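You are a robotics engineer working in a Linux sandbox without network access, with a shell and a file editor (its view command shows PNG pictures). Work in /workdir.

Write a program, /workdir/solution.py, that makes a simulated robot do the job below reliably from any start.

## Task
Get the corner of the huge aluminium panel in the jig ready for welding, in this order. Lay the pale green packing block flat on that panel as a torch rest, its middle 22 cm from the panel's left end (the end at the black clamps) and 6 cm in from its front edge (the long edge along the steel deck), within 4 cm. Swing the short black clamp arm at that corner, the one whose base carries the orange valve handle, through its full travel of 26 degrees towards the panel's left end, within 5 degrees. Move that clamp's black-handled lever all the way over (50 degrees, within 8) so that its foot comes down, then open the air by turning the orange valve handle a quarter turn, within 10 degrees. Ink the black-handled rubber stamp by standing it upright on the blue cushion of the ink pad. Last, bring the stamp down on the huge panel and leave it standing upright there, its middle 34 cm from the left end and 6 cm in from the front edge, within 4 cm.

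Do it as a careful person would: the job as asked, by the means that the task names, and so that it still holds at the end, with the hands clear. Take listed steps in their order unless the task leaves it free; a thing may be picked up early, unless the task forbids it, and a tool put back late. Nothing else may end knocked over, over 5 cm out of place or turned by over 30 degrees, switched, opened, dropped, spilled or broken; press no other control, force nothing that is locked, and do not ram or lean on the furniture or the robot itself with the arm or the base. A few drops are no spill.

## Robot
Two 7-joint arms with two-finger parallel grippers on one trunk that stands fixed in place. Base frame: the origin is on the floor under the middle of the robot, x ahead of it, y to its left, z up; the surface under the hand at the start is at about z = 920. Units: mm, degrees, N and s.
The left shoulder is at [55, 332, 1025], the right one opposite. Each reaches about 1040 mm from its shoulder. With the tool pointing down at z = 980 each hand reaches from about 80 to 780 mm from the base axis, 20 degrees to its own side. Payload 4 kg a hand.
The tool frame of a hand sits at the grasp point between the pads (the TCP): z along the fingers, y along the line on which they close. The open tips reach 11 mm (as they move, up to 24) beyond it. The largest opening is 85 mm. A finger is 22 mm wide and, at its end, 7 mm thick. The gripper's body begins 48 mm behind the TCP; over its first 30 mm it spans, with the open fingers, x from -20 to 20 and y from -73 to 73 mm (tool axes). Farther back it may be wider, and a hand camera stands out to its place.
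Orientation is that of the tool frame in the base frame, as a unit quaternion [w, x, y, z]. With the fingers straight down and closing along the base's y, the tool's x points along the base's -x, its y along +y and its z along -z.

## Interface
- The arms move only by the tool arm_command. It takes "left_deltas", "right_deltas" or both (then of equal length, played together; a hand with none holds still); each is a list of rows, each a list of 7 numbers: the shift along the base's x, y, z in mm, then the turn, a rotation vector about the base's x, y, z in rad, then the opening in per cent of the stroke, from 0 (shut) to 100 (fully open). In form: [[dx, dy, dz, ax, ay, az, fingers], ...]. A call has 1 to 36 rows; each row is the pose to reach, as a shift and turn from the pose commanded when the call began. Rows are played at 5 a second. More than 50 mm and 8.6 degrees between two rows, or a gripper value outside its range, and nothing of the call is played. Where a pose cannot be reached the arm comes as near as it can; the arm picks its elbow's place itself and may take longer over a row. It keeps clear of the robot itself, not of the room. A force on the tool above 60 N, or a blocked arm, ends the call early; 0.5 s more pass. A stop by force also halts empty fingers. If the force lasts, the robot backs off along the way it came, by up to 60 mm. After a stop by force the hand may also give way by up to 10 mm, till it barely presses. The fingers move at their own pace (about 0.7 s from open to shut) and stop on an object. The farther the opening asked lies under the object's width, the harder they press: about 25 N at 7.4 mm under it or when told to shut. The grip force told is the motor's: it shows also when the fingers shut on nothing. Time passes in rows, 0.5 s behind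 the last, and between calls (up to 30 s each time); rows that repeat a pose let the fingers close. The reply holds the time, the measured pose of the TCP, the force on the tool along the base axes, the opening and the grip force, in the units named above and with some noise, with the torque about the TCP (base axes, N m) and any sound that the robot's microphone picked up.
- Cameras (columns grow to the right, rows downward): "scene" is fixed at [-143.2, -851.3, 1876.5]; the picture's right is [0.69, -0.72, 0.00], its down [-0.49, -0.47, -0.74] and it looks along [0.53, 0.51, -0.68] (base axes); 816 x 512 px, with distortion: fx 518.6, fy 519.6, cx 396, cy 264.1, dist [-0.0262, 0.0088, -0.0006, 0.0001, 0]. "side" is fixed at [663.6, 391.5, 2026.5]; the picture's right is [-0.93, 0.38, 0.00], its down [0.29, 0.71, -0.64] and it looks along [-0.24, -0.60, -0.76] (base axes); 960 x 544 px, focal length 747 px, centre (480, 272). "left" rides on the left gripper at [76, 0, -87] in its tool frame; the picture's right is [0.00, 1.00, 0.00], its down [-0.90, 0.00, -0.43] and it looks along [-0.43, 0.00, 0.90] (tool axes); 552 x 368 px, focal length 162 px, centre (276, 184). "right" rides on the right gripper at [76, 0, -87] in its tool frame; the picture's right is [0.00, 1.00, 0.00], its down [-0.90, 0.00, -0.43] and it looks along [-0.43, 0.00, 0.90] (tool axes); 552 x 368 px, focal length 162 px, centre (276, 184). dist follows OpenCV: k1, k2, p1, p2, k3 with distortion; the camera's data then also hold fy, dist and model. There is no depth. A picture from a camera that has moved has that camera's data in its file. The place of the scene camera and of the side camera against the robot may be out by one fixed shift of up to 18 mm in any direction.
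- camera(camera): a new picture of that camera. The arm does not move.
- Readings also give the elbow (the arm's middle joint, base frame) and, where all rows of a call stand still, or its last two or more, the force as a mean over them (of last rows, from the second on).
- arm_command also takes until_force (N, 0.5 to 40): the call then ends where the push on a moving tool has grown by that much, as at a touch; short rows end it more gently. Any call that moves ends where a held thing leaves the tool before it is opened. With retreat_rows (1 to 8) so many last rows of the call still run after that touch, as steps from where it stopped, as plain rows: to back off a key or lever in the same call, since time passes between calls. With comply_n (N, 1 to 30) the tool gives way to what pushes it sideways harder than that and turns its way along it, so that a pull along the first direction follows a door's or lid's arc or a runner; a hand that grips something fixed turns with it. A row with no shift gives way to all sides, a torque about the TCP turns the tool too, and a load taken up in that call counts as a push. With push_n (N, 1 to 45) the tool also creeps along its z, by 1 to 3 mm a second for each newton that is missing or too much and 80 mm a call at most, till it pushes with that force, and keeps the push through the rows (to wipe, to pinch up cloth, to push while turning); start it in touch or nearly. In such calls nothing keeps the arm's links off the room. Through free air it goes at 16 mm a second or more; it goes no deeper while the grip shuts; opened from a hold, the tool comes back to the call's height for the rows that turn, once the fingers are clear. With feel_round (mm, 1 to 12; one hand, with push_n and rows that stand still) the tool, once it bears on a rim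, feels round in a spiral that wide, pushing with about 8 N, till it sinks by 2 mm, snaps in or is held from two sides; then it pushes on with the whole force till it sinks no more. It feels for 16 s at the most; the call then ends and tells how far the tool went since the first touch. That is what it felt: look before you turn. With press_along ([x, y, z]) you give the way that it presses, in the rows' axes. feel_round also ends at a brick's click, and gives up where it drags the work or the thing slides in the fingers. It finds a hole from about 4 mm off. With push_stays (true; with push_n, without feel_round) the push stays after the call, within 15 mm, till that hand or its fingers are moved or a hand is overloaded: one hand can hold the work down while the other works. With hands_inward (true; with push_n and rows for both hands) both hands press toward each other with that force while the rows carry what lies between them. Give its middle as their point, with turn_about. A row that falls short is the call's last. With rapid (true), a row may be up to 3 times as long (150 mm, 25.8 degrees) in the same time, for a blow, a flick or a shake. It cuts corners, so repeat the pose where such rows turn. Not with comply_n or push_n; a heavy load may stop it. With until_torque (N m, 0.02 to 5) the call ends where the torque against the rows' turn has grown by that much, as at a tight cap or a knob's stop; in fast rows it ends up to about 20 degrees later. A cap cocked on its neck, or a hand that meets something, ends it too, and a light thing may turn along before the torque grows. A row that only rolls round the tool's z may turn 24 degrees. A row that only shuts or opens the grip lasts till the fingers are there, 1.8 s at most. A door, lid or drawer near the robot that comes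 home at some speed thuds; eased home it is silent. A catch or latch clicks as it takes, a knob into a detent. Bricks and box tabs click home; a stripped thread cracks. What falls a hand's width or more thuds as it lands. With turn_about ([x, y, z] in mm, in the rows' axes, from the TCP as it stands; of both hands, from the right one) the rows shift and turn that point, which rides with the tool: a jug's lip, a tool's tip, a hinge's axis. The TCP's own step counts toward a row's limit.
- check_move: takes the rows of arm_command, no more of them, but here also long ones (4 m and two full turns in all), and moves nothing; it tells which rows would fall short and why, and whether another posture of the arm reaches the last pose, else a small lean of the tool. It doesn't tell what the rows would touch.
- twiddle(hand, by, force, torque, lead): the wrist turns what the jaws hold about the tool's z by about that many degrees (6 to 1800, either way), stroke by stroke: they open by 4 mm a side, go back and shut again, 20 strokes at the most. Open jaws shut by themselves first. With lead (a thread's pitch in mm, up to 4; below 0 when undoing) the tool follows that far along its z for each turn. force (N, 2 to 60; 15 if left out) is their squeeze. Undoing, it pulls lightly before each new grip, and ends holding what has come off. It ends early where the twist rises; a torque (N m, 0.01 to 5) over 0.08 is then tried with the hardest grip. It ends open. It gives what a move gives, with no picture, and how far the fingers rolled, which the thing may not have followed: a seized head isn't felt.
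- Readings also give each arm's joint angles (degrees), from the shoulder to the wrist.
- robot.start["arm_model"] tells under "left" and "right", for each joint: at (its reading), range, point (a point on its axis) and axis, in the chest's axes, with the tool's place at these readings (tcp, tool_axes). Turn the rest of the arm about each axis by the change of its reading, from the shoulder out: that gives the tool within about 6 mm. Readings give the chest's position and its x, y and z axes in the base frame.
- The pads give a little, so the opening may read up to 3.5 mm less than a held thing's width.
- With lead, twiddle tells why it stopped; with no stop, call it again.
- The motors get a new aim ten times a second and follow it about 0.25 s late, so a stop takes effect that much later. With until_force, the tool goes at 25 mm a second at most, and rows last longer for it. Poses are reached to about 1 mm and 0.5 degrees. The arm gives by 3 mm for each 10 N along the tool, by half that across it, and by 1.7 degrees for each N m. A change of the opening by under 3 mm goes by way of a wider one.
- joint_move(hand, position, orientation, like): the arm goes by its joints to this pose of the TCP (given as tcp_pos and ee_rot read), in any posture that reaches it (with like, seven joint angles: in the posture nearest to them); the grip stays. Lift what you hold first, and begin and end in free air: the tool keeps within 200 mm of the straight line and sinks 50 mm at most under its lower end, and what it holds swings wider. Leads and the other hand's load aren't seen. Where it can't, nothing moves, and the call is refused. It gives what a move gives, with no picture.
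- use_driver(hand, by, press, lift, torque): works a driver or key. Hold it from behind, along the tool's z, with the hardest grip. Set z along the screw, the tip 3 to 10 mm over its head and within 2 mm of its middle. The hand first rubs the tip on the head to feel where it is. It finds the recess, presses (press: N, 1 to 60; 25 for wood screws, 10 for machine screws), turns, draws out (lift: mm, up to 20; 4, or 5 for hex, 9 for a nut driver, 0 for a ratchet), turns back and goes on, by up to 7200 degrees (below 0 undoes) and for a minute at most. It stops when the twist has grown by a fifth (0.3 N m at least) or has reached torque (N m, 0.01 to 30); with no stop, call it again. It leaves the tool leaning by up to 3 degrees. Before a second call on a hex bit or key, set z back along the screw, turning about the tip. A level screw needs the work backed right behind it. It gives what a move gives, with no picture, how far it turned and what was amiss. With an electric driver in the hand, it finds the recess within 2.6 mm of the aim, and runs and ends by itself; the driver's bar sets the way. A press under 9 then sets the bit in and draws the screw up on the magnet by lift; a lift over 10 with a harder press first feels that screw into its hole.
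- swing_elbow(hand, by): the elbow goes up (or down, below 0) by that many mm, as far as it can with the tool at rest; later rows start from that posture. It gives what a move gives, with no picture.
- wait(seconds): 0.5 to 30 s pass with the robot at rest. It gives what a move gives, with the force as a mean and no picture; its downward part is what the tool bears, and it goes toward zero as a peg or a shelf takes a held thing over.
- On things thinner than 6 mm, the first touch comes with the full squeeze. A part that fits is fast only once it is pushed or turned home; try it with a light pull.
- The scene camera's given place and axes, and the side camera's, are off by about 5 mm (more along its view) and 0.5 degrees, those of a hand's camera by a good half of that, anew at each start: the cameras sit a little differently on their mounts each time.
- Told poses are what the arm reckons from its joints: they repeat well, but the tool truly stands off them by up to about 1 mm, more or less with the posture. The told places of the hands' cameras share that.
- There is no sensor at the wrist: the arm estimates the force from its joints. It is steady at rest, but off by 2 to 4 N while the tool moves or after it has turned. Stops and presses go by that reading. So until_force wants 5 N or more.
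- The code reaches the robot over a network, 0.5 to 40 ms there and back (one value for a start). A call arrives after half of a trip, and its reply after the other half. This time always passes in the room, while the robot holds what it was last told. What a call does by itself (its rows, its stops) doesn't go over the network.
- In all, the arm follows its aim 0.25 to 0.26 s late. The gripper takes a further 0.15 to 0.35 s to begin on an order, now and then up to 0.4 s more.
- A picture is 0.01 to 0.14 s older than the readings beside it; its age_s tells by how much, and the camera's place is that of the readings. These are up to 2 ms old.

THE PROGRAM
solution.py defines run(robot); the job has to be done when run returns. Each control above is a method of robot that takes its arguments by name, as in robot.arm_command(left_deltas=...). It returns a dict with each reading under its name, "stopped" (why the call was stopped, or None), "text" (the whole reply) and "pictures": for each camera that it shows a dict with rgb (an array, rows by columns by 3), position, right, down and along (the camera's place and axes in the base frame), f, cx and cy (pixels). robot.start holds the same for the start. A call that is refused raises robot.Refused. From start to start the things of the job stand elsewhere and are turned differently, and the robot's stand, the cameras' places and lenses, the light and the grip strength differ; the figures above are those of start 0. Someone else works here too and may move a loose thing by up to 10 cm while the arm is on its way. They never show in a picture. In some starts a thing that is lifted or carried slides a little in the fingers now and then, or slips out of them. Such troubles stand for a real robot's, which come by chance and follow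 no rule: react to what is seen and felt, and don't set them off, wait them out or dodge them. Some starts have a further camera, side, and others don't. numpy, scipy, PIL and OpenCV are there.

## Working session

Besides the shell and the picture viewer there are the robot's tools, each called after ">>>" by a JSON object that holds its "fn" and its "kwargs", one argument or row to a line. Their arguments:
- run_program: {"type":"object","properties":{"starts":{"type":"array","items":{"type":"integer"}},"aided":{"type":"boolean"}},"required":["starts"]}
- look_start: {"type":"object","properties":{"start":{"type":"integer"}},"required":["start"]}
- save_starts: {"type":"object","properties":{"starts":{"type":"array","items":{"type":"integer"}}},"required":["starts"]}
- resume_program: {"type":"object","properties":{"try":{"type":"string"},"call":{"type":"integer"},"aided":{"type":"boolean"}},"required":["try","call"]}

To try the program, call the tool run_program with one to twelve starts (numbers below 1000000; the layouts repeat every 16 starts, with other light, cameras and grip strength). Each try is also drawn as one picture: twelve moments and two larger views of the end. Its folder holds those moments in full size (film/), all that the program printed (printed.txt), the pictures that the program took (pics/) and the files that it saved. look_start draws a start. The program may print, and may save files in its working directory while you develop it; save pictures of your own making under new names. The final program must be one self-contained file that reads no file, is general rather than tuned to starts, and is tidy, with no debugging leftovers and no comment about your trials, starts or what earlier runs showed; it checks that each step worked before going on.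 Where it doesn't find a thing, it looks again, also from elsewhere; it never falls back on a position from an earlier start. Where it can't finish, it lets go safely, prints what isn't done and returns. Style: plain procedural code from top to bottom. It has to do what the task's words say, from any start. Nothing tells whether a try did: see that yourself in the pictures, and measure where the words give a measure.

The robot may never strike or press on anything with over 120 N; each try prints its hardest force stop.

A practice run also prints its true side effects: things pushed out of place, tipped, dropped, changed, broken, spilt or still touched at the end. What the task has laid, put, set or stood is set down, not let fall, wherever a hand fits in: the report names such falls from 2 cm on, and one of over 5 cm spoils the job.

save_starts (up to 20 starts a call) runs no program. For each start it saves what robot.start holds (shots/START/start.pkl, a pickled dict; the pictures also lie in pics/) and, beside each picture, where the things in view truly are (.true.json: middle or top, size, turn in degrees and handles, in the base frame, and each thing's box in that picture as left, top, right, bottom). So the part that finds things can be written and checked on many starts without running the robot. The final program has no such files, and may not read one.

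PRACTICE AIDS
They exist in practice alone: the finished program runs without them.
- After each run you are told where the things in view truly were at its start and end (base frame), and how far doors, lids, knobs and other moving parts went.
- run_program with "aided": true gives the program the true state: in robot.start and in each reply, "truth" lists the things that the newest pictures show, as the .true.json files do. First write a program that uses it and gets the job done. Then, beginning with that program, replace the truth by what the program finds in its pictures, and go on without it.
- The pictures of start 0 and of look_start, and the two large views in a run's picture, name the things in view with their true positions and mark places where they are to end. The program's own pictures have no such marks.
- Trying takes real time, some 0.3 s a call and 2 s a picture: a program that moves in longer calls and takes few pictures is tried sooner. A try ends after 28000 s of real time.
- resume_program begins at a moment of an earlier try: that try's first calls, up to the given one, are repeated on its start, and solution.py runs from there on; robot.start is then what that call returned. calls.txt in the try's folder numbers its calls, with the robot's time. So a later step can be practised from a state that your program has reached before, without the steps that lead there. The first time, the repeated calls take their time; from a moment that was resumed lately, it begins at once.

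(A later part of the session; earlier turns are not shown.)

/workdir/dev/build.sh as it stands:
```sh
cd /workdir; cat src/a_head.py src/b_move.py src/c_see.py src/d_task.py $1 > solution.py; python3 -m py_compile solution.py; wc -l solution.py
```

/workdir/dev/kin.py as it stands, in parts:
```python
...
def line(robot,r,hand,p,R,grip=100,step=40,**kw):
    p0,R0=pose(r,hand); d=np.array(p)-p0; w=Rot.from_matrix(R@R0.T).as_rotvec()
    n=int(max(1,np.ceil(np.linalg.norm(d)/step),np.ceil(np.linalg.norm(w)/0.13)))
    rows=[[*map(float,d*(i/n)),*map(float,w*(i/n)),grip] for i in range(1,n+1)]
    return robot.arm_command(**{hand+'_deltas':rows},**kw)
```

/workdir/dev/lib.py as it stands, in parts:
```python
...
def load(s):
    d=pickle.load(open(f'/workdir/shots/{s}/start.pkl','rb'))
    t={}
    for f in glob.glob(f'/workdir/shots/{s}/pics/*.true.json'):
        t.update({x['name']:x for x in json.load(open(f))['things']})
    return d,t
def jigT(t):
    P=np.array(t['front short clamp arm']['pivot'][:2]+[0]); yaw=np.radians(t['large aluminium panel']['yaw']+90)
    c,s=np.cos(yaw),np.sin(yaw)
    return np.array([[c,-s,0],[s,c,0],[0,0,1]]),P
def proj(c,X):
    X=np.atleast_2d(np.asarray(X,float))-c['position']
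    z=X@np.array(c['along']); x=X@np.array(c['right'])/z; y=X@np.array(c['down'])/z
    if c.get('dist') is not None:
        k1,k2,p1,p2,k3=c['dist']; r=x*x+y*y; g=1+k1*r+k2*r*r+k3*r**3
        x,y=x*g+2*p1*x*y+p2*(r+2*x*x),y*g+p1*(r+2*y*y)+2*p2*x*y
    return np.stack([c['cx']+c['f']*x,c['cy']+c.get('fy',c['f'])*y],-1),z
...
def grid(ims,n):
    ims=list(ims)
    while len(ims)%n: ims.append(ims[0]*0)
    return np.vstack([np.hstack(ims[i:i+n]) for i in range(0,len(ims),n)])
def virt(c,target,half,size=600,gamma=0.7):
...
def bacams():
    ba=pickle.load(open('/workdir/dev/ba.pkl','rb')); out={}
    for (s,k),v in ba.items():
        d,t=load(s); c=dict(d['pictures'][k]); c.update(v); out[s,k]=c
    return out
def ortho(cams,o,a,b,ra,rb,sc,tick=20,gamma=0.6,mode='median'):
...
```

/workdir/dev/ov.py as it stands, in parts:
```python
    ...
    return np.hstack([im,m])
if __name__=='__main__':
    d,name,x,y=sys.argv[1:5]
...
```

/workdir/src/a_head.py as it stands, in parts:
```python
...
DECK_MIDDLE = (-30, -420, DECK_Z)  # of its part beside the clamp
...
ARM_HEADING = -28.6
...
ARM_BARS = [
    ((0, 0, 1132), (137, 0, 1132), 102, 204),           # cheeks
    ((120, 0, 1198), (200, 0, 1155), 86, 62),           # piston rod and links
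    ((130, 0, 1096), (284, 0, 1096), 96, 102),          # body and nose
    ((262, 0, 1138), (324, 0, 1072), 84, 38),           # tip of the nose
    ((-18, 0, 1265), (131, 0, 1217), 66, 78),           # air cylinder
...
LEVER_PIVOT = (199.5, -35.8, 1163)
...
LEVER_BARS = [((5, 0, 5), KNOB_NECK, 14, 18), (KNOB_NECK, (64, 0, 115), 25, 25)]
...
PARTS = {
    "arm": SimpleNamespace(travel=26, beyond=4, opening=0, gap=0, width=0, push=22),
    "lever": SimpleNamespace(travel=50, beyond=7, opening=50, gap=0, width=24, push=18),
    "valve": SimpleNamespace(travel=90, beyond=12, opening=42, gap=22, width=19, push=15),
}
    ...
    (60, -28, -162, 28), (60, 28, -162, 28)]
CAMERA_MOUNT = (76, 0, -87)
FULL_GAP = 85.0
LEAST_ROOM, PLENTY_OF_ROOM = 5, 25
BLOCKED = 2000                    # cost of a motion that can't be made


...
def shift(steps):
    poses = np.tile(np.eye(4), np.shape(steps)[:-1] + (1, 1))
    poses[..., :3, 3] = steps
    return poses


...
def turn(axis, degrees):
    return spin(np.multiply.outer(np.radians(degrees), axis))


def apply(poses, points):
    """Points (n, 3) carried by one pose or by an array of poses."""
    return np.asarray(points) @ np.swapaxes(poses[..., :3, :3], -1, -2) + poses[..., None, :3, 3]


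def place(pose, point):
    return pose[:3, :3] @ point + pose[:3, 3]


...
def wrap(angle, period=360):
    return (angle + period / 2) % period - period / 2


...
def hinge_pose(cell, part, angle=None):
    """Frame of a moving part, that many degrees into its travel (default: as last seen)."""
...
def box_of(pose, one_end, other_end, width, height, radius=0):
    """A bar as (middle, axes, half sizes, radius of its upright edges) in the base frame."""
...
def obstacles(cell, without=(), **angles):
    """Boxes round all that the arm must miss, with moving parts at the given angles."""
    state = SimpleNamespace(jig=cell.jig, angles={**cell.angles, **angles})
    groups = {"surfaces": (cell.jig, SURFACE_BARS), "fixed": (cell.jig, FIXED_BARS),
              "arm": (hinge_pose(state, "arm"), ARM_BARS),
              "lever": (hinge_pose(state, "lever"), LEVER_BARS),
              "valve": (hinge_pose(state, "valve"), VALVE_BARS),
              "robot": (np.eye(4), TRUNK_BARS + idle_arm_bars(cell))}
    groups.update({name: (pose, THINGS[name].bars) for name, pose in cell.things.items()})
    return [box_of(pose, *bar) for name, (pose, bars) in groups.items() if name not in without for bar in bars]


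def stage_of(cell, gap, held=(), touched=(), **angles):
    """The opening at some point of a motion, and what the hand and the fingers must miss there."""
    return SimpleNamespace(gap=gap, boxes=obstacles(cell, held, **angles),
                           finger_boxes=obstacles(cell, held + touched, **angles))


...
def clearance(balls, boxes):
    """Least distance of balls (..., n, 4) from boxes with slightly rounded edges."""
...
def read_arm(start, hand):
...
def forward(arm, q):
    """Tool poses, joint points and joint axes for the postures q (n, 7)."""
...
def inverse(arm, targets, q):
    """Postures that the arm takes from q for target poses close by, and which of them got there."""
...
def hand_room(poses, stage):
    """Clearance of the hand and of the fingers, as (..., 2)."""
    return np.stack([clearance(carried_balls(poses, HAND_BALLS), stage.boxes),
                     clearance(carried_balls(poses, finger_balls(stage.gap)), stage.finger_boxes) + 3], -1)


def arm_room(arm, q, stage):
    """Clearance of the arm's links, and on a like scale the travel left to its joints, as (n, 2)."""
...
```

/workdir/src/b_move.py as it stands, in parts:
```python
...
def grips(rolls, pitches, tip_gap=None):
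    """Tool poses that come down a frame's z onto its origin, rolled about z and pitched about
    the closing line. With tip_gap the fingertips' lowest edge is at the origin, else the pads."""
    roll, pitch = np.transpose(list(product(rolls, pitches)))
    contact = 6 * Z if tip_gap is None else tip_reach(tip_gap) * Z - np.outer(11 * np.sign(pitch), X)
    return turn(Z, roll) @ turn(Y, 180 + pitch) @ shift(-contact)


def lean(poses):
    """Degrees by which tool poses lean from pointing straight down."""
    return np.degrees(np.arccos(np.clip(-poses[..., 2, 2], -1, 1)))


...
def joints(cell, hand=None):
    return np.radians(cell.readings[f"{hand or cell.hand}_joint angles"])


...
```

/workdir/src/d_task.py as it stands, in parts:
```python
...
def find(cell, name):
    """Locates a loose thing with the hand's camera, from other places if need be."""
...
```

View /tmp/v.png

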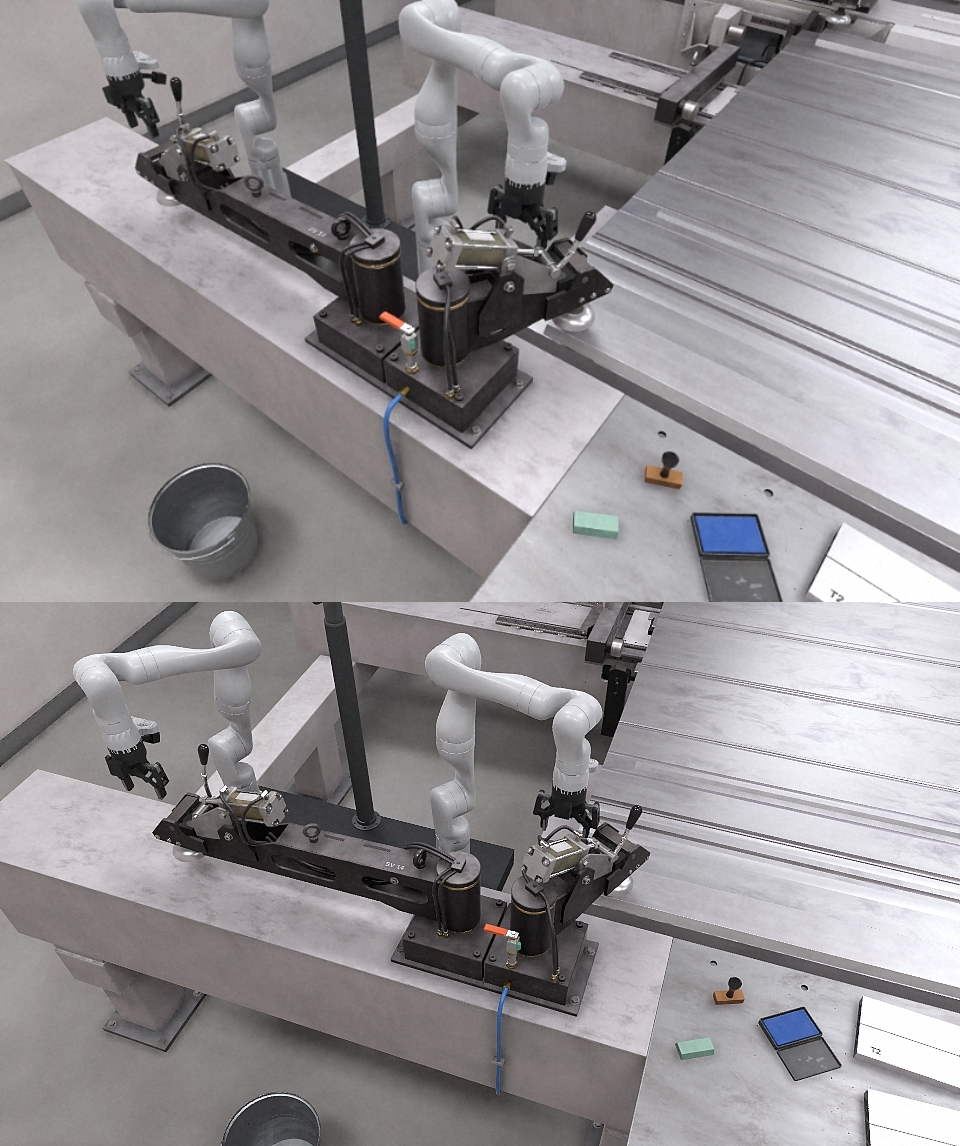

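```bash
cd /workdir && sh dev/build.sh; grep -l joint_ runs/*/calls.txt; grep -h -E "joint|swing" runs/00[0-3]*/log.txt runs/00[0-3]*/printed.txt 2>/dev/null | head -20 | cut -c1-220; cat dev/off2.py | head -50
```

```text
1065 solution.py
runs/004_start2/calls.txt
runs/005_start0/calls.txt
runs/005_start2/calls.txt
runs/006_start10/calls.txt
runs/006_start11/calls.txt
runs/006_start4/calls.txt
runs/006_start6/calls.txt
import sys,time; sys.path.insert(0,'/workdir/dev')
from lib import load
exec(open('src/a_head.py').read()+open('src/b_move.py').read()+open('dev/aided.py').read())
np.set_printoptions(suppress=True,linewidth=200)
for s in map(int,sys.argv[1:]):
    d,t=load(s); cell=make_cell(SimpleNamespace(start=d),t)
    for n,k in(('block','packing block'),('stamp','rubber stamp')): cell.things[n]=shift([*t[k]['centre'][:2],920])@turn(Z,t[k]['yaw'])
    x=t['ink pad']; cell.things['pad']=shift([*x['top'][:2],920])@turn(Z,x['yaw']) if 'top' in x else shift([*x['centre'][:2],920])@turn(Z,x['yaw'])@shift(-36*Y)
    print('==',s,cell.jig[:2,3],np.degrees(joints(cell)).round())
    def do(lbl,f):
        t0=time.time(); paths,costs,stages=f(); t1=time.time(); cell.readings[cell.hand+'_finger_gap']=stages[0].gap; ch=choose_motion(cell,paths,costs,stages); t2=time.time()
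        if ch is None: print(lbl,'NONE',len(paths),round(t2-t0,1)); return
        r,q,p=ch; arm=cell.arms[cell.hand]
        rm=[[*hand_room(x,st),*arm_room(arm,qq[None],st)[0]] for x,qq,st in zip(p,q[len(r):],stages)]
        h=cell.hand
        cell.readings[h+'_joint angles']=np.degrees(q[-1]); cell.readings[h+'_finger_gap']=stages[-1].gap
        cell.readings[h+'_tcp_pos']=p[-1,:3,3]; cell.readings[h+'_ee_rot']=np.roll(Rotation.from_matrix(p[-1,:3,:3]).as_quat(),1)
        print('%6s'%lbl,cell.debug,'lean %.0f'%lean(p[0]),'len %.0f'%apart(r[:-1],r[1:]).sum(),'room',np.min(rm,0).round(),np.degrees(q[len(r)]).round(),'t %.1f %.1f'%(t1-t0,t2-t1))
    cell.angles.update(arm=26,lever=50)
    do('v2',lambda:view_paths(cell,place(cell.jig,(-30,-440,920)),320)); r0=dict(cell.readings)
    for tw in(0,30,60):
        cell.readings=dict(r0); cell.angles['valve']=0; untwist(cell,tw)
        do('valve',lambda:hinge_paths(cell,'valve')); cell.angles['valve']=90
        do('v2',lambda:view_paths(cell,place(cell.jig,(-30,-440,920)),320))
```

```bash
cd /workdir && grep -h -A1 -E "joint" runs/006*/printed.txt runs/006*/log.txt 2>/dev/null | grep -E "joint" | head -14 | cut -c1-260; grep -h "joint_" runs/006_start4/calls.txt | head -3 | cut -c1-300; cat dev/aided.py | head -20
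cat > dev/feas.py <<'E'
import sys,time; sys.path.insert(0,'/workdir/dev')
from lib import load
exec(open('/workdir/src/a_head.py').read()+open('/workdir/src/b_move.py').read()+open('/workdir/src/c_see.py').read()+open('/workdir/src/d_task.py').read())
np.set_printoptions(suppress=True,linewidth=200)
def mk(s):
    d,t=load(s)
    cell=SimpleNamespace(readings=dict(d),random=np.random.default_rng(0),hold=None,arms={h:read_arm(d,h) for h in('left','right')},doubt=0,things={},angles=dict.fromkeys(PARTS,0))
    cell.jig=shift([*t['front short clamp arm']['pivot'][:2],0])@turn(Z,t['large aluminium panel']['yaw']+90)
    cell.hand='left' if place(cell.jig,DECK_MIDDLE)[1]>0 else 'right'
    for n,k in(('block','packing block'),('stamp','rubber stamp')): cell.things[n]=shift([*t[k]['centre'][:2],920])@turn(Z,t[k]['yaw'])
    x=t['ink pad']; cell.things['pad']=shift([*x['top'][:2],920])@turn(Z,x['yaw']) if 'top' in x else shift([*x['centre'][:2],920])@turn(Z,x['yaw'])@shift(-36*Y)
    return cell
def best_postures(cell,poses,stage,seeds=24,show=3,label=''):
    arm=cell.arms[cell.hand]; hr=hand_room(poses,stage).min(-1)
    w=apply(poses@np.linalg.inv(arm.tool),arm.points[[5]])[:,0]
    ok=np.nonzero((hr>0)&(np.linalg.norm(w-arm.points[1],axis=1)<732))[0]
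    if len(ok)>700: ok=cell.random.choice(ok,700,replace=False)
    if not len(ok): print(label,'no hand pose'); return
    idx=np.repeat(ok,seeds); q=cell.random.uniform(arm.low,arm.high,(len(idx),7))
    for _ in range(8): q,got=inverse(arm,poses[idx],q)
    q=wrap(q,2*np.pi); r=arm_room(arm,q,stage); r[:,0]/=0.6
    sc=np.minimum(np.minimum(r.min(1),hr[idx]),40)+0.01*r[:,0]-1000*~got
    seen=set()
    for i in np.argsort(-sc):
        if idx[i] in seen: continue
        seen.add(idx[i]); p=poses[idx[i]]
        print(label,'#%d'%idx[i],'hand %.0f link %.0f joint %.0f'%(hr[idx[i]],*r[i]),'lean %.0f az %.0f'%(lean(p),np.degrees(np.arctan2(p[1,2],p[0,2]))),'y',p[:3,1].round(2),'elbow',forward(arm,q[[i]])[1][0,3].round(),'q',np.degrees(q[i]).round())
        if len(seen)>=show: break
if __name__=='__main__':
    cell=mk(1); B=cell.things['block']
    st=lambda g,n: stage_of(cell,g,(n,),('surfaces',))
    for roll,w,o in((0,40,60),(90,72,85)):
        best_postures(cell,B@shift(1.5*Z)@grips((roll,roll+180),range(-80,81,5),w),st(o,'block'),80,2,'block%d'%w)
    best_postures(cell,B@shift(16*Z)@grips(range(0,360,5),range(0,86,5),0),st(0,'block'),label='blocktop')
    for a in(0,26):
        cell.angles['arm']=a
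        best_postures(cell,hinge_pose(cell,'arm')@shift((290,-48,1095))@turn(X,90)@grips(range(0,360,15),range(-90,91,10),0),stage_of(cell,0,(),('arm',)),label='arm%d'%a,show=2)
    cell.angles['lever']=50; del cell.things['block']
    for a in(0,45,90):
        cell.angles['valve']=a
        H=np.vstack(turn(X,[[k] for k in range(-40,41,10)])@grips((0,180),range(-60,61,10)))
        best_postures(cell,hinge_pose(cell,'valve')@shift((52,0,0))@H@shift(-6*Z),stage_of(cell,30,(),('valve',)),label='valve%d'%a,show=2)
    K=shift(60*Z)@grips(range(0,360,6),range(0,96,5))
    best_postures(cell,cell.things['stamp']@K,st(50,'stamp'),label='stamp')
    best_postures(cell,cell.things['pad']@shift(14*Z)@K,st(50,'stamp'),80,label='pad')
E
time python3 dev/feas.py
```

```text
   # 6 joint dq36  t 12.7 p [308.9, -513.4, 1159.2] F [-1.7, -1.7, -0.3] T [0.2, -0.15, 0.04] gap 85.0 0.0 q [-72, 0, -36, 85, 0, 94, -53] 
   # 6 joint dq1  t 10.2 p [446.6, -574.3, 1159.1] F [-2.7, -0.9, -2.6] T [-0.03, -0.52, -0.18] gap 85.1 0.2 q [-31, 20, 1, 60, 0, 99, -87] 
   # 102 joint dq0  t 176.4 p [333.3, -640.1, 1159.7] F [-3.5, 0.8, -2.0] T [-0.59, -0.91, -0.21] gap 42.3 0.0 q [-48, 13, 0, 69, 0, 96, 48] 
   # 6 joint dq1  t 8.7 p [374.8, -552.0, 1159.0] F [-0.5, 0.2, -1.5] T [-0.13, -0.13, 0.0] gap 85.1 0.2 q [-36, 10, -1, 74, 0, 95, -114] 
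   # 102 joint dq4  t 177.8 p [382.8, -609.7, 1158.2] F [-1.0, 1.4, -0.6] T [-0.05, -0.32, -0.08] gap 41.4 0.1 q [-38, 15, 4, 67, -1, 97, -152] 
   # 6 joint dq3  t 7.5 p [384.3, -640.6, 1158.3] F [1.2, -1.7, -0.3] T [0.18, 0.14, -0.09] gap 85.2 0.0 q [-42, 19, 2, 62, 0, 98, -135] 
   # 102 joint dq6  t 170.1 p [308.8, -651.3, 1171.2] F [-1.1, -1.4, 3.8] T [0.64, -0.14, 0.0] gap 41.6 0.0 q [-39, 4, 5, 80, 10, 84, 134] 
6 8.7 s joint_move
102 177.8 s joint_move
def truth_pose(cell,name):
    cell.robot.camera(camera=cell.hand)
    t=cell.robot.truth
    if name=='pad':
        x=t['ink pad top']; return shift(np.array(x['top'])-14*Z)@turn(Z,x['yaw'])
    x=t[{'block':'packing block','stamp':'rubber stamp'}[name]]; print(x)
    return shift([*x['centre'][:2],x['foot_top_z'][0]])@turn(Z,x['yaw'])
def truth_angle(cell,part):
    cell.robot.camera(camera=cell.hand)
    t=cell.robot.truth
    print('angles',[t[k]['now'] for k in('front short clamp arm','front short clamp lever','orange air valve lever')])
    return {'arm':t['front short clamp arm']['now']+26,'lever':t['front short clamp lever']['now'],'valve':t['orange air valve lever']['now']}[part]

def carries_of(cell,name,rest,goal,spins):
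    body={'block':[(x,0,8,24) for x in(-20,0,20)],'stamp':[(-18,0,11,19),(18,0,11,19)]}[name]
    tall=obstacles(cell,(name,'surfaces','pad'))
    low=max(goal[2,3],DECK_Z+16)+14
    carries=[];cc=[]
    s=np.linspace(0,1,11)
    for sp,swerve in product(spins,[0,-70,70,-130,130]):
block40 no hand pose
block72 #7 hand 5 link -13 joint 21 lean 45 az 29 y [-0.48  0.87  0.  ] elbow [  97.  708. 1207.] q [  93.  -65.  127.   52. -154.  -39.   30.]
block72 #59 hand 29 link -14 joint 6 lean 50 az 29 y [ 0.48 -0.87  0.  ] elbow [  88.  701. 1223.] q [  92.  -63.  134.   58. -169.  -29. -139.]
blocktop #914 hand 1 link -4 joint 51 lean 70 az 9 y [ 0.16 -0.99  0.  ] elbow [  10.  743. 1089.] q [-96.  82. -72.  45.   4.  45.  79.]
blocktop #913 hand 5 link -5 joint 48 lean 65 az 9 y [ 0.16 -0.99  0.  ] elbow [  24.  750. 1022.] q [ -93.   91. -108.   42. -125.  -55. -125.]
blocktop #928 hand 28 link -6 joint 22 lean 50 az 14 y [ 0.24 -0.97  0.  ] elbow [ 128.  702. 1211.] q [ 98. -64. 153.  39. -23.  54.  71.]
arm0 #94 hand 29 link 140 joint 17 lean 30 az -29 y [ 0.76 -0.41  0.5 ] elbow [ -19.  618. 1322.] q [ 71. -46. 135.  41.   1. 109.  11.]
arm0 #304 hand 29 link 139 joint 14 lean 30 az -29 y [-0.76  0.41 -0.5 ] elbow [  10.  612. 1334.] q [ -99.   43.  -20.   40.  -15.  110. -163.]
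arm26 #75 hand 46 link 169 joint 45 lean 45 az -3 y [ 0.71 -0.03  0.71] elbow [ -41.  439. 1419.] q [-130.   21.  -24.   87.  -34.   90.   24.]
arm26 #56 hand 41 link 164 joint 40 lean 60 az -3 y [ 0.5  -0.02  0.87] elbow [ -58.  475. 1402.] q [-128.   27.  -12.   91.  -45.   97.   36.]
valve0 #85 hand 27 link 88 joint 33 lean 14 az 135 y [ 0.98 -0.   -0.17] elbow [ 290.  338. 1377.] q [ -0.  33.  46.  56.  -9. 100. -49.]
valve0 #60 hand 26 link 47 joint 28 lean 28 az 133 y [ 0.94 -0.   -0.34] elbow [ 338.  288. 1338.] q [ 10.  41.  63.  54.  -8. 103. -43.]
valve45 #123 hand 29 link 92 joint 35 lean 0 az 135 y [-0.71 -0.71  0.  ] elbow [ 263.  423. 1381.] q [-23.  32.  15.  49.  -8. 100.  80.]
valve45 #148 hand 27 link 111 joint 54 lean 14 az 90 y [-0.7  -0.7  -0.17] elbow [ 221.  429. 1401.] q [-30.  27. -15.  60.  20.  90.  62.]
valve90 #149 hand 29 link 92 joint 46 lean 10 az 90 y [-0.   -0.98 -0.17] elbow [ 264.  426. 1380.] q [-24.  32.   8.  49.   4.  94.  31.]
valve90 #202 hand 28 link 61 joint 64 lean 31 az 71 y [-0.   -0.87 -0.5 ] elbow [ 172.  528. 1379.] q [-58.  33. -71.  77.  62.  85.  -7.]
stamp #1068 hand 36 link 42 joint 66 lean 40 az 71 y [ 0.95 -0.33  0.  ] elbow [ 151.  632. 1304.] q [-72.  49. -10.  57.  16.  35. -13.]
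stamp #1067 hand 37 link 36 joint 55 lean 35 az 71 y [ 0.95 -0.33  0.  ] elbow [ 150.  648. 1285.] q [-73.  52. -14.  48.  18.  47. -11.]
stamp #1048 hand 35 link 47 joint 66 lean 40 az 65 y [ 0.91 -0.42  0.  ] elbow [ 151.  630. 1305.] q [-72.  48.  -5.  57.   1.  35.   5.]
pad #955 hand 24 link 16 joint 52 lean 75 az 48 y [ 0.74 -0.67  0.  ] elbow [   3.  747. 1045.] q [ 81. -88.  86.  46.  76.  20.  16.]
pad #956 hand 14 link 21 joint 52 lean 80 az 48 y [ 0.74 -0.67  0.  ] elbow [  -7.  745. 1049.] q [-98.  88. -86.  45.  58.  10.  28.]
pad #996 hand 14 link 18 joint 63 lean 80 az 60 y [ 0.87 -0.5   0.  ] elbow [   3.  747. 1046.] q [-96.  88. -88.  55. -31. -20. 116.]
real	0m5.475s
user	0m5.367s
sys	0m0.219s
```

```bash
cd /workdir && cat > /tmp/f2.py <<'E'
__name__='x'; exec(open('/workdir/dev/feas.py').read())
import lib
from scipy.optimize import minimize
cell=mk(1); arm=cell.arms['left']
def link_balls(q):
    tool, points, axes = forward(arm, q)
    shoulder, elbow, wrist = points[:, 1], points[:, 3], points[:, 5]
    links = [(shoulder + s * (elbow - shoulder), 54) for s in (0.3, 0.45, 0.6, 0.73, 0.86)]
    links += [(elbow + s * (wrist - elbow), 47) for s in (0.45, 0.58, 0.71, 0.84)]
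    links += [(elbow + s * (wrist - elbow) + out * axes[:, 3], 50) for s, out in ((0, -15), (0, 35), (0.15, 25), (0.3, 15))]
    links += [(wrist + out * axes[:, 5], 45) for out in (-20, 20)]
    return np.stack([np.column_stack([p, np.full(len(q), radius)]) for p, radius in links], 1)
ims=[]
for s,k,tg,half in((1,'side',(130,520,1400),260),(1,'scene',(130,520,1400),260),(1,'side',(190,770,1150),170),(1,'scene',(190,770,1150),170)):
    d,t=lib.load(s); c=lib.bacams().get((s,k),d['pictures'][k]); v=lib.virt(c,tg,half,640); im=np.ascontiguousarray(v['rgb'][...,::-1])
    if half>200:
      for b in link_balls(joints(cell)[None])[0]:
        p,z=lib.proj(v,b[:3]); cv2.circle(im,tuple(p[0].astype(int)),int(b[3]*v['f']/z[0]),(0,0,255),1)
    else:
      for m,ax,h,r in obstacles(cell,('surfaces','fixed','robot','valve','block','stamp','pad')):
        C=np.array(list(product((-1,1),repeat=3))); P,_=lib.proj(v,m+(C*h)@ax.T)
        for i in range(8):
            for j in range(i):
                if (C[i]!=C[j]).sum()==1: cv2.line(im,tuple(P[i].astype(int)),tuple(P[j].astype(int)),(0,255,255),1)
    ims.append(im)
cv2.imwrite('/tmp/v.png',lib.grid(ims,2))
E
python3 /tmp/f2.py
```

```text
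(no output)
```

View /tmp/v.png

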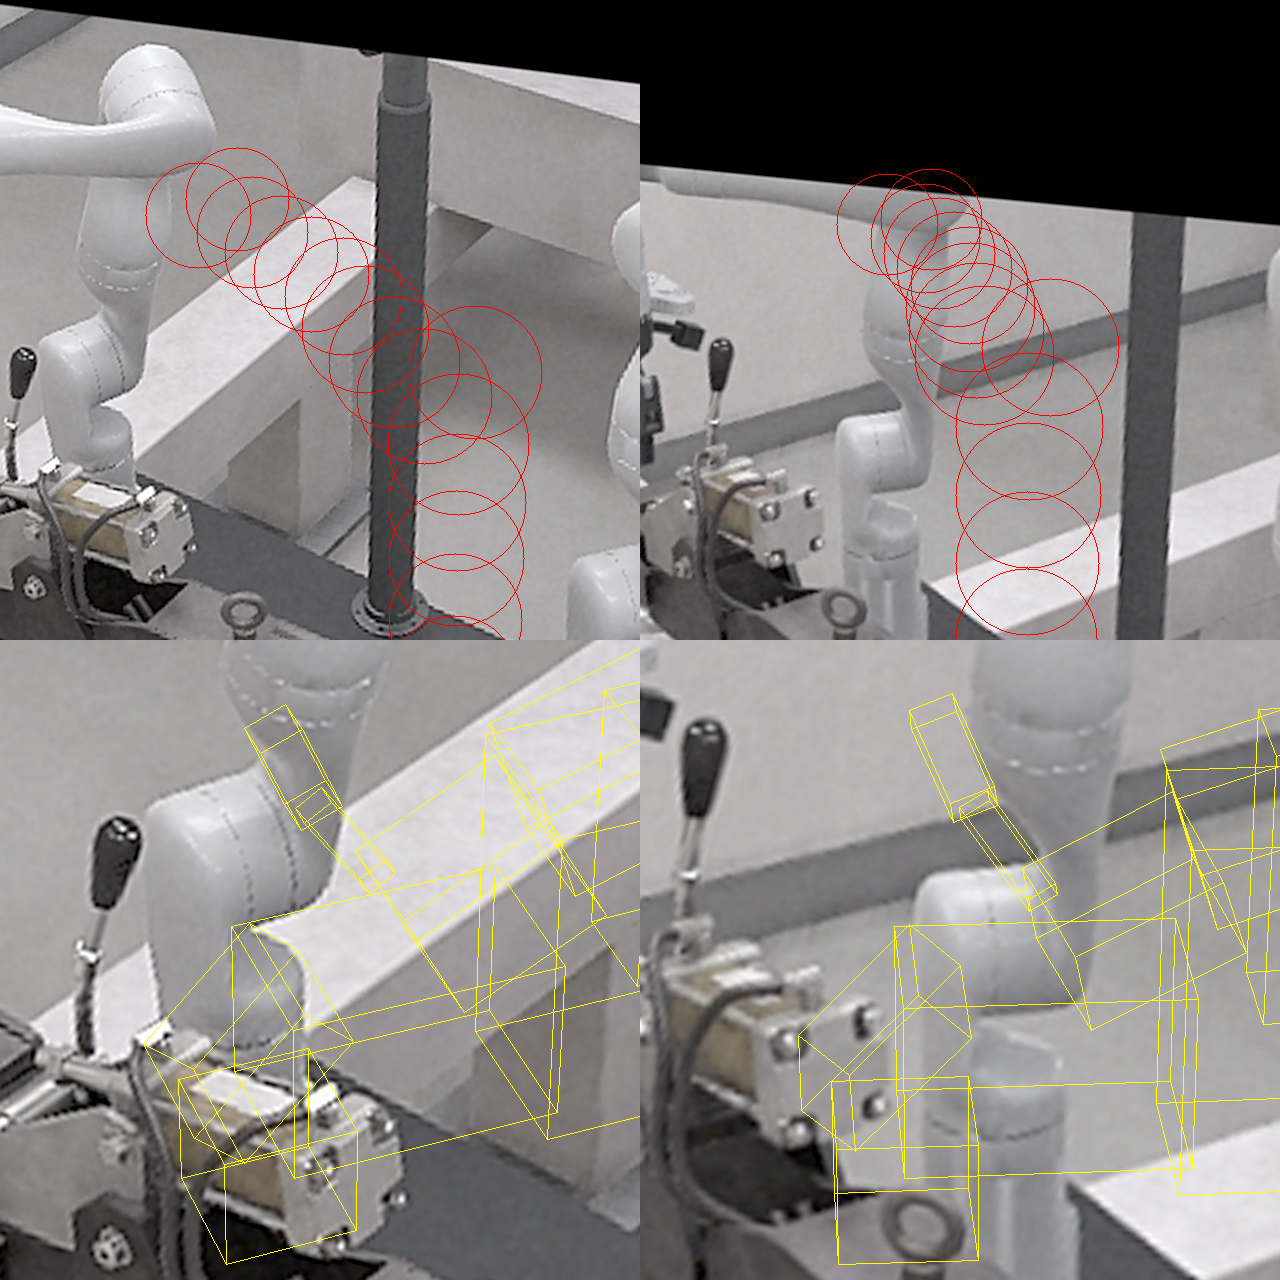

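```bash
cd /workdir && sed -i "s/c=lib.bacams().get((s,k),d\['pictures'\]\[k\])/c=d['pictures'][k]/; s/half,640)/half,520)/" /tmp/f2.py && python3 /tmp/f2.py
```

```text
(no output)
```

View /tmp/v.png

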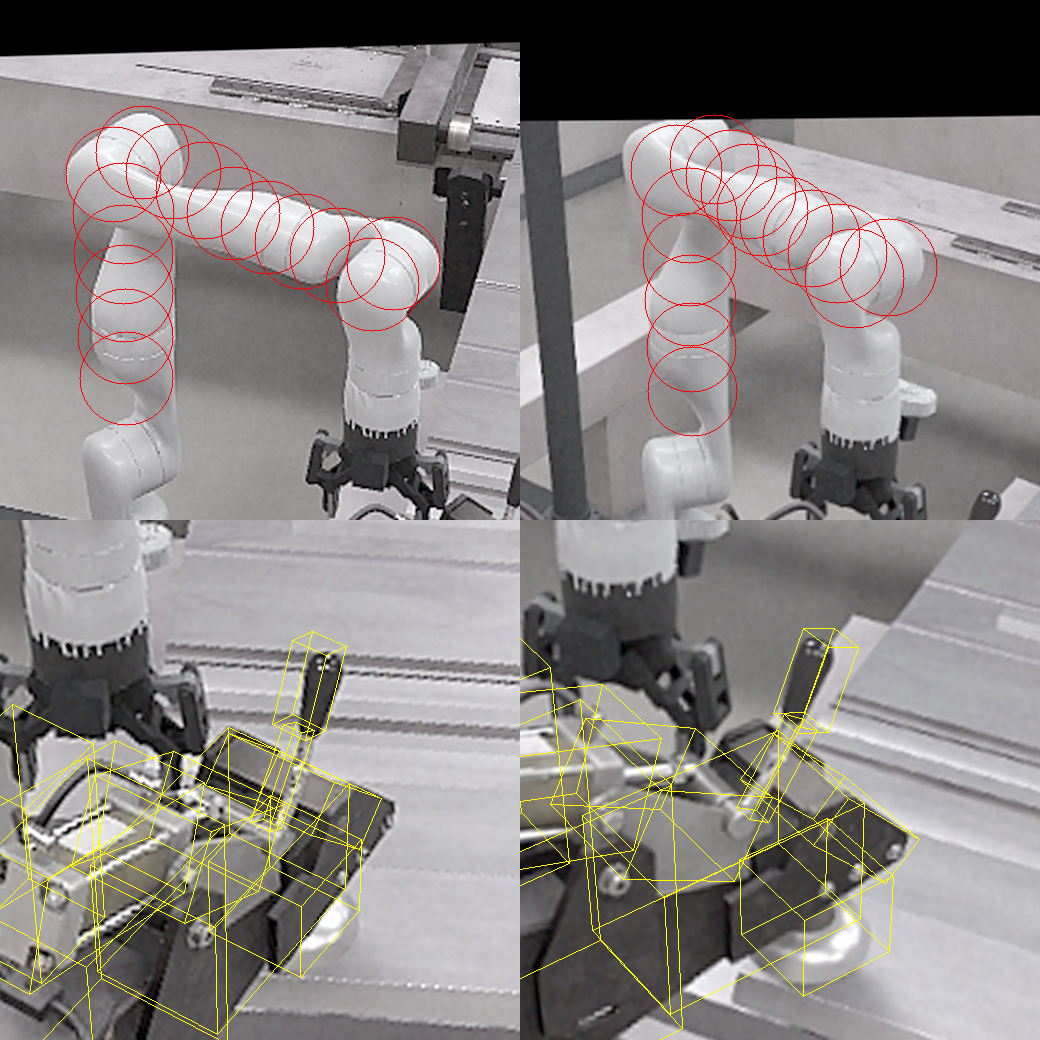

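```bash
cd /workdir && cp -r src /tmp/src_before_l1 && python3 - <<'E'
import re
p='src/b_move.py'; s=open(p).read()
old=s[s.index("    links += [(elbow + s * (wrist - elbow), 47)"):s.index("    links += [(wrist + out")]
new='''    links += [(elbow + s * (wrist - elbow) + out * axes[:, 3], radius) for s, out, radius in FOREARM_BALLS]
'''
s=s.replace(old,new); open(p,'w').write(s)
p='src/a_head.py'; s=open(p).read()
s=s.replace('''CAMERA_MOUNT = (76, 0, -87)
''','''CAMERA_MOUNT = (76, 0, -87)
# The forearm as balls: share of the way from elbow to wrist, offset along the elbow's axis, radius.
FOREARM_BALLS = [(0, -15, 50), (0, 35, 50), (0.12, 28, 45), (0.23, 21, 41), (0.34, 13, 38), (0.45, 6, 37),
                 (0.55, 0, 37), (0.65, 0, 38), (0.75, 0, 40), (0.86, 0, 45)]
''')
s=s.replace("((130, 0, 1096), (284, 0, 1096), 96, 102), ","((130, 0, 1096), (276, 0, 1096), 96, 102), ")
open(p,'w').write(s)
E
cat > /tmp/f3.py <<'E'
__name__='x'; exec(open('/workdir/dev/feas.py').read())
cell=mk(1); B=cell.things['block']
st=lambda g,n: stage_of(cell,g,(n,),('surfaces',))
for skew in (0,-6,-12,-20):
  for off in (0,-8):
    best_postures(cell,B@shift((0,off,1.5))@grips((90+skew,270+skew),[*range(-75,-30,5),*range(35,76,5)],72),st(85,'block'),400,2,'skew %d off %d'%(skew,off))
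E
python3 /tmp/f3.py
```

```text
skew 0 off 0 #30 hand 29 link -11 joint 37 lean 50 az 29 y [ 0.48 -0.87  0.  ] elbow [  96.  696. 1230.] q [ 93. -61. 138.  58.   3.  29.  45.]
skew 0 off 0 #29 hand 37 link -13 joint 57 lean 45 az 29 y [ 0.48 -0.87  0.  ] elbow [  97.  708. 1207.] q [-83.  65. -50.  49.  24.  39.  30.]
skew 0 off -8 #29 hand 33 link -8 joint 21 lean 45 az 29 y [ 0.48 -0.87  0.  ] elbow [  87.  707. 1209.] q [ -85.   65.  -51.   51. -154.  -38. -151.]
skew 0 off -8 #6 hand 5 link -9 joint 29 lean 45 az 29 y [-0.48  0.87  0.  ] elbow [  88.  707. 1211.] q [ -85.   64.  -50.   51.   24.   38. -151.]
skew -6 off 0 #30 hand 29 link -9 joint 58 lean 50 az 23 y [ 0.39 -0.92  0.  ] elbow [ 110.  698. 1224.] q [-81.  62. -32.  50. -15.  37.  60.]
skew -6 off 0 #29 hand 34 link -12 joint 49 lean 45 az 23 y [ 0.39 -0.92  0.  ] elbow [ 113.  706. 1206.] q [-81.  65. -41.  43.   5.  44.  46.]
skew -6 off -8 #6 hand 5 link -8 joint 49 lean 45 az 23 y [-0.39  0.92  0.  ] elbow [ 103.  706. 1210.] q [ -82.   64.  -42.   46.    7.   43. -134.]
skew -6 off -8 #30 hand 25 link -8 joint 29 lean 50 az 23 y [ 0.39 -0.92  0.  ] elbow [ 107.  694. 1232.] q [ 95. -61. 146.  54. -15.  37.  63.]
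skew -12 off 0 #33 hand 0 link -7 joint 64 lean 65 az 17 y [ 0.29 -0.96  0.  ] elbow [  -3.  746. 1027.] q [-97.  91. -98.  55.  58.  40.  41.]
skew -12 off 0 #30 hand 27 link -12 joint 19 lean 50 az 17 y [ 0.29 -0.96  0.  ] elbow [ 136.  698. 1215.] q [  99.  -63.  156.   44.  153.  -48. -108.]
skew -12 off -8 #33 hand 0 link -6 joint 66 lean 65 az 17 y [ 0.29 -0.96  0.  ] elbow [ -11.  745. 1023.] q [-98.  91. -99.  57.  60.  40.  40.]
skew -12 off -8 #30 hand 22 link -10 joint 52 lean 50 az 17 y [ 0.29 -0.96  0.  ] elbow [ 130.  695. 1222.] q [-78.  62. -19.  45. -32.  48.  73.]
skew -20 off 0 #33 hand 0 link -3 joint 42 lean 65 az 9 y [ 0.16 -0.99  0.  ] elbow [  28.  750. 1025.] q [  84.  -91.   79.   45. -133.  -53. -122.]
skew -20 off 0 #32 hand 10 link -18 joint 17 lean 60 az 9 y [ 0.16 -0.99  0.  ] elbow [231. 710. 967.] q [113. -97. -33.  39. 158.  94.  64.]
skew -20 off -8 #33 hand 0 link 2 joint 40 lean 65 az 9 y [ 0.16 -0.99  0.  ] elbow [  16.  749. 1031.] q [ -94.   90.  -98.   44. -135.  -51. -121.]
skew -20 off -8 #32 hand 10 link -13 joint 50 lean 60 az 9 y [ 0.16 -0.99  0.  ] elbow [  38.  750. 1026.] q [ 86. -91.  73.  43.  59.  59.  52.]Traceback (most recent call last):
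  File "<stdin>", line 3, in <module>
ValueError: substring not found
```

```bash
cd /workdir && grep -n "def arm_room" src/*; cat src/a_head.py src/b_move.py src/c_see.py src/d_task.py > src/all.py; mkdir -p old; mv src/[abcd]_*.py old/; cp src/all.py old/all_before_l1.py
echo 'cd /workdir; cat src/all.py $1 > solution.py; python3 -m py_compile solution.py; wc -l solution.py' > dev/build.sh
sed -i "3s#.*#exec(open('/workdir/src/all.py').read())#" dev/feas.py
cat > dev/ed.py <<'E'
P='/workdir/src/all.py'
def rep(a,b,n=1):
    s=open(P).read(); assert s.count(a)==n,(s.count(a),a); open(P,'w').write(s.replace(a,b))
def func(name,new):
    s=open(P).read(); i=s.index('\ndef %s('%name)+1; j=s.find('\n\n\n',i); j=len(s)-1 if j<0 else j
    open(P,'w').write(s[:i]+new.strip('\n')+s[j:])
E
PYTHONPATH=dev python3 - <<'E'
from ed import *
s=open(P).read()
rep(s[s.index("    links += [(elbow + s * (wrist - elbow), 47)"):s.index("    links += [(wrist + out")],'''    links += [(elbow + s * (wrist - elbow) + out * axes[:, 3], radius) for s, out, radius in FOREARM_BALLS]
''')
rep('''CAMERA_MOUNT = (76, 0, -87)
''','''CAMERA_MOUNT = (76, 0, -87)
# The forearm as balls: share of the way from elbow to wrist, offset along the elbow's axis, radius.
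FOREARM_BALLS = [(0, -15, 50), (0, 35, 50), (0.12, 28, 45), (0.23, 21, 41), (0.34, 13, 38), (0.45, 6, 37),
                 (0.55, 0, 37), (0.65, 0, 38), (0.75, 0, 40), (0.86, 0, 45)]
''')
rep("((130, 0, 1096), (284, 0, 1096), 96, 102), ","((130, 0, 1096), (276, 0, 1096), 96, 102), ")
E
python3 /tmp/f3.py | cut -c1-140
```

```text
src/a_head.py:319:def arm_room(arm, q, stage):
skew 0 off 0 #6 hand 5 link -0 joint 19 lean 45 az 29 y [-0.48  0.87  0.  ] elbow [ 100.  706. 1211.] q [  94.  -64.  129.   52. -156.  -38.
skew 0 off 0 #29 hand 37 link -0 joint 18 lean 45 az 29 y [ 0.48 -0.87  0.  ] elbow [ 100.  705. 1211.] q [  94.  -64.  129.   52. -157.  -3
skew 0 off -8 #6 hand 5 link 1 joint 17 lean 45 az 29 y [-0.48  0.87  0.  ] elbow [  91.  705. 1214.] q [ -84.   64.  -49.   51. -158.  -38.
skew 0 off -8 #29 hand 33 link 1 joint 46 lean 45 az 29 y [ 0.48 -0.87  0.  ] elbow [  91.  704. 1215.] q [ 92. -64. 129.  54.  24.  37.  31
skew -6 off 0 #30 hand 29 link 1 joint 12 lean 50 az 23 y [ 0.39 -0.92  0.  ] elbow [ 118.  694. 1229.] q [  96.  -61.  149.   52.  163.  -3
skew -6 off 0 #29 hand 34 link 1 joint 37 lean 45 az 23 y [ 0.39 -0.92  0.  ] elbow [ 118.  703. 1211.] q [ 96. -64. 138.  45.   5.  44.  48
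skew -6 off -8 #29 hand 30 link 3 joint 37 lean 45 az 23 y [ 0.39 -0.92  0.  ] elbow [ 109.  702. 1216.] q [ 95. -64. 138.  48.   5.  43.  4
skew -6 off -8 #30 hand 25 link 2 joint 61 lean 50 az 23 y [ 0.39 -0.92  0.  ] elbow [ 114.  691. 1235.] q [-81.  60. -27.  53. -23.  37.  6
skew -12 off 0 #33 hand 0 link 0 joint 44 lean 65 az 17 y [ 0.29 -0.96  0.  ] elbow [  -3.  746. 1028.] q [  80.  -90.   82.   58. -123.  -4
skew -12 off 0 #30 hand 27 link -1 joint 11 lean 50 az 17 y [ 0.29 -0.96  0.  ] elbow [ 151.  692. 1220.] q [101. -63. 164.  44. -36.  50.  
skew -12 off -8 #29 hand 28 link 2 joint 44 lean 45 az 17 y [ 0.29 -0.96  0.  ] elbow [ 137.  700. 1210.] q [-77.  64. -24.  38. -18.  52.  
skew -12 off -8 #6 hand 5 link 2 joint 44 lean 45 az 17 y [-0.29  0.96  0.  ] elbow [ 137.  700. 1210.] q [ -77.   64.  -24.   38.  -18.   5
skew -20 off 0 #33 hand 0 link 7 joint 34 lean 65 az 9 y [ 0.16 -0.99  0.  ] elbow [  25.  749. 1042.] q [  84.  -89.   86.   45. -141.  -51
skew -20 off 0 #32 hand 10 link -6 joint 47 lean 60 az 9 y [ 0.16 -0.99  0.  ] elbow [  45.  750. 1042.] q [ 87. -89.  79.  41.  52.  57.  5
skew -20 off -8 #33 hand 0 link 11 joint 54 lean 65 az 9 y [ 0.16 -0.99  0.  ] elbow [  14.  748. 1045.] q [ 82. -88.  87.  47.  37.  50.  6
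skew -20 off -8 #32 hand 10 link -1 joint 50 lean 60 az 9 y [ 0.16 -0.99  0.  ] elbow [  37.  750. 1031.] q [ 85. -90.  75.  43.  57.  58.  
```

```bash
cd /workdir && cat > /tmp/f3.py <<'E'
__name__='x'; exec(open('/workdir/dev/feas.py').read())
cell=mk(1); B=cell.things['block']
st=lambda g,n: stage_of(cell,g,(n,),('surfaces',))
for pt in ((0,0),(-14,-4),(-24,-7)):
    best_postures(cell,B@shift((*pt,16))@grips([*range(40,121,8),*range(220,301,8)],[*range(-75,-30,5),*range(35,76,5)],0),st(0,'block'),150,3,'top %s'%(pt,))
for d,az in((40,150),(40,180),(70,150),(70,180),(70,210)):
    best_postures(cell,shift(d*turn(Z,az)[:3,0])@B@shift(1.5*Z)@grips((90,270),[*range(-75,-20,5),*range(25,76,5)],72),st(85,'block'),300,1,'moved %d az %d'%(d,az))
E
python3 /tmp/f3.py | sed 's/ y \[[^]]*\]//; s/  */ /g'
```

```text
top (0, 0) #300 hand 29 link 8 joint 52 lean 50 az 19 elbow [ 106. 699. 1222.] q [-82. 63. -33. 45. -15. 45. 63.]
top (0, 0) #95 hand 14 link 8 joint 52 lean 50 az 19 elbow [ 104. 700. 1220.] q [ -82. 63. -34. 45. -14. 45. -118.]
top (0, 0) #113 hand 14 link 6 joint 7 lean 50 az 27 elbow [ 75. 701. 1223.] q [ -86. 63. -48. 54. -168. -33. 40.]
top (-14, -4) #300 hand 17 link 10 joint 24 lean 50 az 19 elbow [ 118. 697. 1223.] q [ 96. -62. 151. 45. -21. 48. 68.]
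top (-14, -4) #113 hand 14 link 8 joint 48 lean 50 az 27 elbow [ 77. 701. 1223.] q [ -86. 62. -45. 52. 6. 35. -135.]
top (-14, -4) #317 hand 28 link 8 joint 15 lean 45 az 27 elbow [ 91. 707. 1209.] q [ -84. 65. -50. 45. -160. -44. -145.]
top (-24, -7) #318 hand 13 link 10 joint 59 lean 50 az 27 elbow [ 89. 696. 1231.] q [-84. 61. -37. 51. -6. 36. 52.]
top (-24, -7) #300 hand 9 link 10 joint 47 lean 50 az 19 elbow [ 128. 696. 1222.] q [-79. 62. -17. 41. -32. 51. 70.]
top (-24, -7) #95 hand 9 link 10 joint 17 lean 50 az 19 elbow [ 128. 696. 1222.] q [ 98. -62. 158. 42. -28. 51. -109.]
moved 40 az 150 #36 hand 5 link 2 joint 44 lean 40 az 29 elbow [ 117. 706. 1205.] q [-80. 65. -41. 38. 14. 50. 37.]
moved 40 az 180 #37 hand 10 link 10 joint 10 lean 45 az 29 elbow [ 74. 698. 1229.] q [ 90. -62. 133. 57. -165. -37. -142.]
moved 70 az 150 no hand pose
moved 70 az 180 no hand pose
moved 70 az 210 #7 hand 16 link 12 joint 39 lean 40 az 29 elbow [ 33. 705. 1215.] q [ 84. -64. 114. 63. -136. -44. 18.]
```

```bash
cd /workdir && cat > /tmp/f4.py <<'E'
__name__='x'; exec(open('/workdir/dev/feas.py').read())
import lib
cell=mk(1); B=cell.things['block']; arm=cell.arms['left']
def fore(q):
    tool, points, axes = forward(arm, q); elbow, wrist = points[:, 3], points[:, 5]
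    return np.stack([np.column_stack([elbow + s * (wrist - elbow) + out * axes[:, 3], np.full(len(q),r)]) for s, out, r in FOREARM_BALLS],1)
names=['cheeks','rod','body','tip','cyl','hoses','foot','lrod','knob']
A=hinge_pose(cell,'arm')
boxes=[box_of(A,*b) for b in ARM_BARS]+[box_of(hinge_pose(cell,'lever'),*b) for b in LEVER_BARS]
for pitch in (42,47,52):
  T=(B@shift((0,-4,1.5))@grips((270,),(pitch,),72))
  for q3 in (-35,-42,-50,-58):
    q=np.radians([[-84,64,q3,51,24,38,30.]])
    for _ in range(30): q[0,2]=np.radians(q3); q,ok=inverse(arm,T,q)
    b=fore(q)[0]; c=np.array([[clearance(x[None,None],[bx])[0] for bx in boxes] for x in b])
    print(pitch,np.degrees(q[0]).round(),[(names[j],round(c[:,j].min()),int(c[:,j].argmin())) for j in np.argsort(c.min(0))[:4]],apply(np.linalg.inv(A),b[[3,5,7],:3]).round().tolist())
cams=lib.bacams()
h=np.radians(ARM_HEADING); u=np.array([np.cos(h),np.sin(h),0]); v=np.array([-np.sin(h),np.cos(h),0])
cs=[c for c in cams.values() if -(np.array(c['position'])-[200,-100,1150])@v>350]
print(len(cs))
im=lib.ortho(cs,-38*v,u,Z,(160,380),(1040,1310),3)
for m,ax,hh,r in [box_of(np.eye(4),*b) for b in ARM_BARS]+[box_of(shift(LEVER_PIVOT),*b) for b in LEVER_BARS]:
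    P=m+(np.array([(-1,0,-1),(1,0,-1),(1,0,1),(-1,0,1)])*hh)@ax.T
    cv2.polylines(im,[np.int32(np.c_[(P[:,0]-160)*3,(1310-P[:,2])*3])],True,(0,255,0),1)
cv2.imwrite('/tmp/v.png',im)
E
python3 /tmp/f4.py | sed 's/  */ /g; s/\.0//g'
```

```text
42 [-78. 62. -35. 46. 7. 42. 37.] [('lrod', -23, 5), ('knob', -13, 5), ('rod', 7, 5), ('body', 14, 5)] [[275, 27, 1203], [251, -40, 1198], [236, -101, 1190]]
42 [-80. 63. -42. 46. 16. 43. 33.] [('lrod', -15, 5), ('knob', -6, 5), ('tip', 7, 3), ('body', 9, 3)] [[283, 25, 1194], [258, -41, 1193], [241, -101, 1187]]
42 [-82. 65. -50. 46. 26. 44. 28.] [('lrod', -5, 5), ('tip', -2, 3), ('body', 1, 4), ('knob', 3, 5)] [[292, 24, 1183], [265, -42, 1185], [246, -102, 1183]]
42 [-83. 68. -58. 45. 36. 46. 24.] [('tip', -10, 3), ('body', -7, 4), ('lrod', 5, 5), ('knob', 13, 5)] [[300, 22, 1170], [271, -43, 1177], [250, -103, 1177]]
47 [-81. 60. -35. 53. -0. 33. 44.] [('lrod', -9, 6), ('knob', -5, 5), ('body', 8, 6), ('tip', 12, 5)] [[289, 39, 1205], [265, -26, 1194], [249, -86, 1181]]
47 [-83. 62. -42. 53. 10. 34. 38.] [('lrod', -2, 6), ('body', 4, 6), ('knob', 4, 5), ('tip', 4, 5)] [[300, 39, 1196], [273, -27, 1188], [254, -86, 1177]]
47 [-85. 64. -50. 53. 22. 35. 31.] [('tip', -4, 5), ('body', -2, 6), ('lrod', 6, 6), ('knob', 14, 6)] [[310, 37, 1183], [281, -27, 1180], [260, -87, 1172]]
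47 [-87. 67. -58. 53. 34. 37. 25.] [('tip', -11, 5), ('body', -7, 6), ('lrod', 15, 6), ('knob', 23, 6)] [[319, 36, 1168], [288, -28, 1170], [265, -87, 1166]]
52 [-83. 60. -35. 59. -11. 26. 55.] [('body', -5, 6), ('tip', -2, 6), ('lrod', 0, 6), ('knob', 10, 6)] [[302, 50, 1203], [277, -15, 1187], [260, -73, 1168]]
52 [-86. 62. -42. 59. 1. 26. 46.] [('body', -9, 6), ('tip', -8, 6), ('lrod', 9, 6), ('knob', 17, 6)] [[314, 49, 1193], [286, -15, 1180], [266, -73, 1164]]
52 [-88. 64. -50. 59. 17. 26. 37.] [('tip', -14, 6), ('body', -13, 6), ('lrod', 19, 6), ('knob', 27, 6)] [[325, 49, 1179], [295, -15, 1171], [272, -73, 1159]]
52 [-90. 67. -58. 59. 31. 28. 28.] [('tip', -19, 6), ('body', -15, 6), ('lrod', 30, 6), ('knob', 37, 6)] [[336, 47, 1163], [303, -16, 1160], [278, -73, 1152]]
37
```

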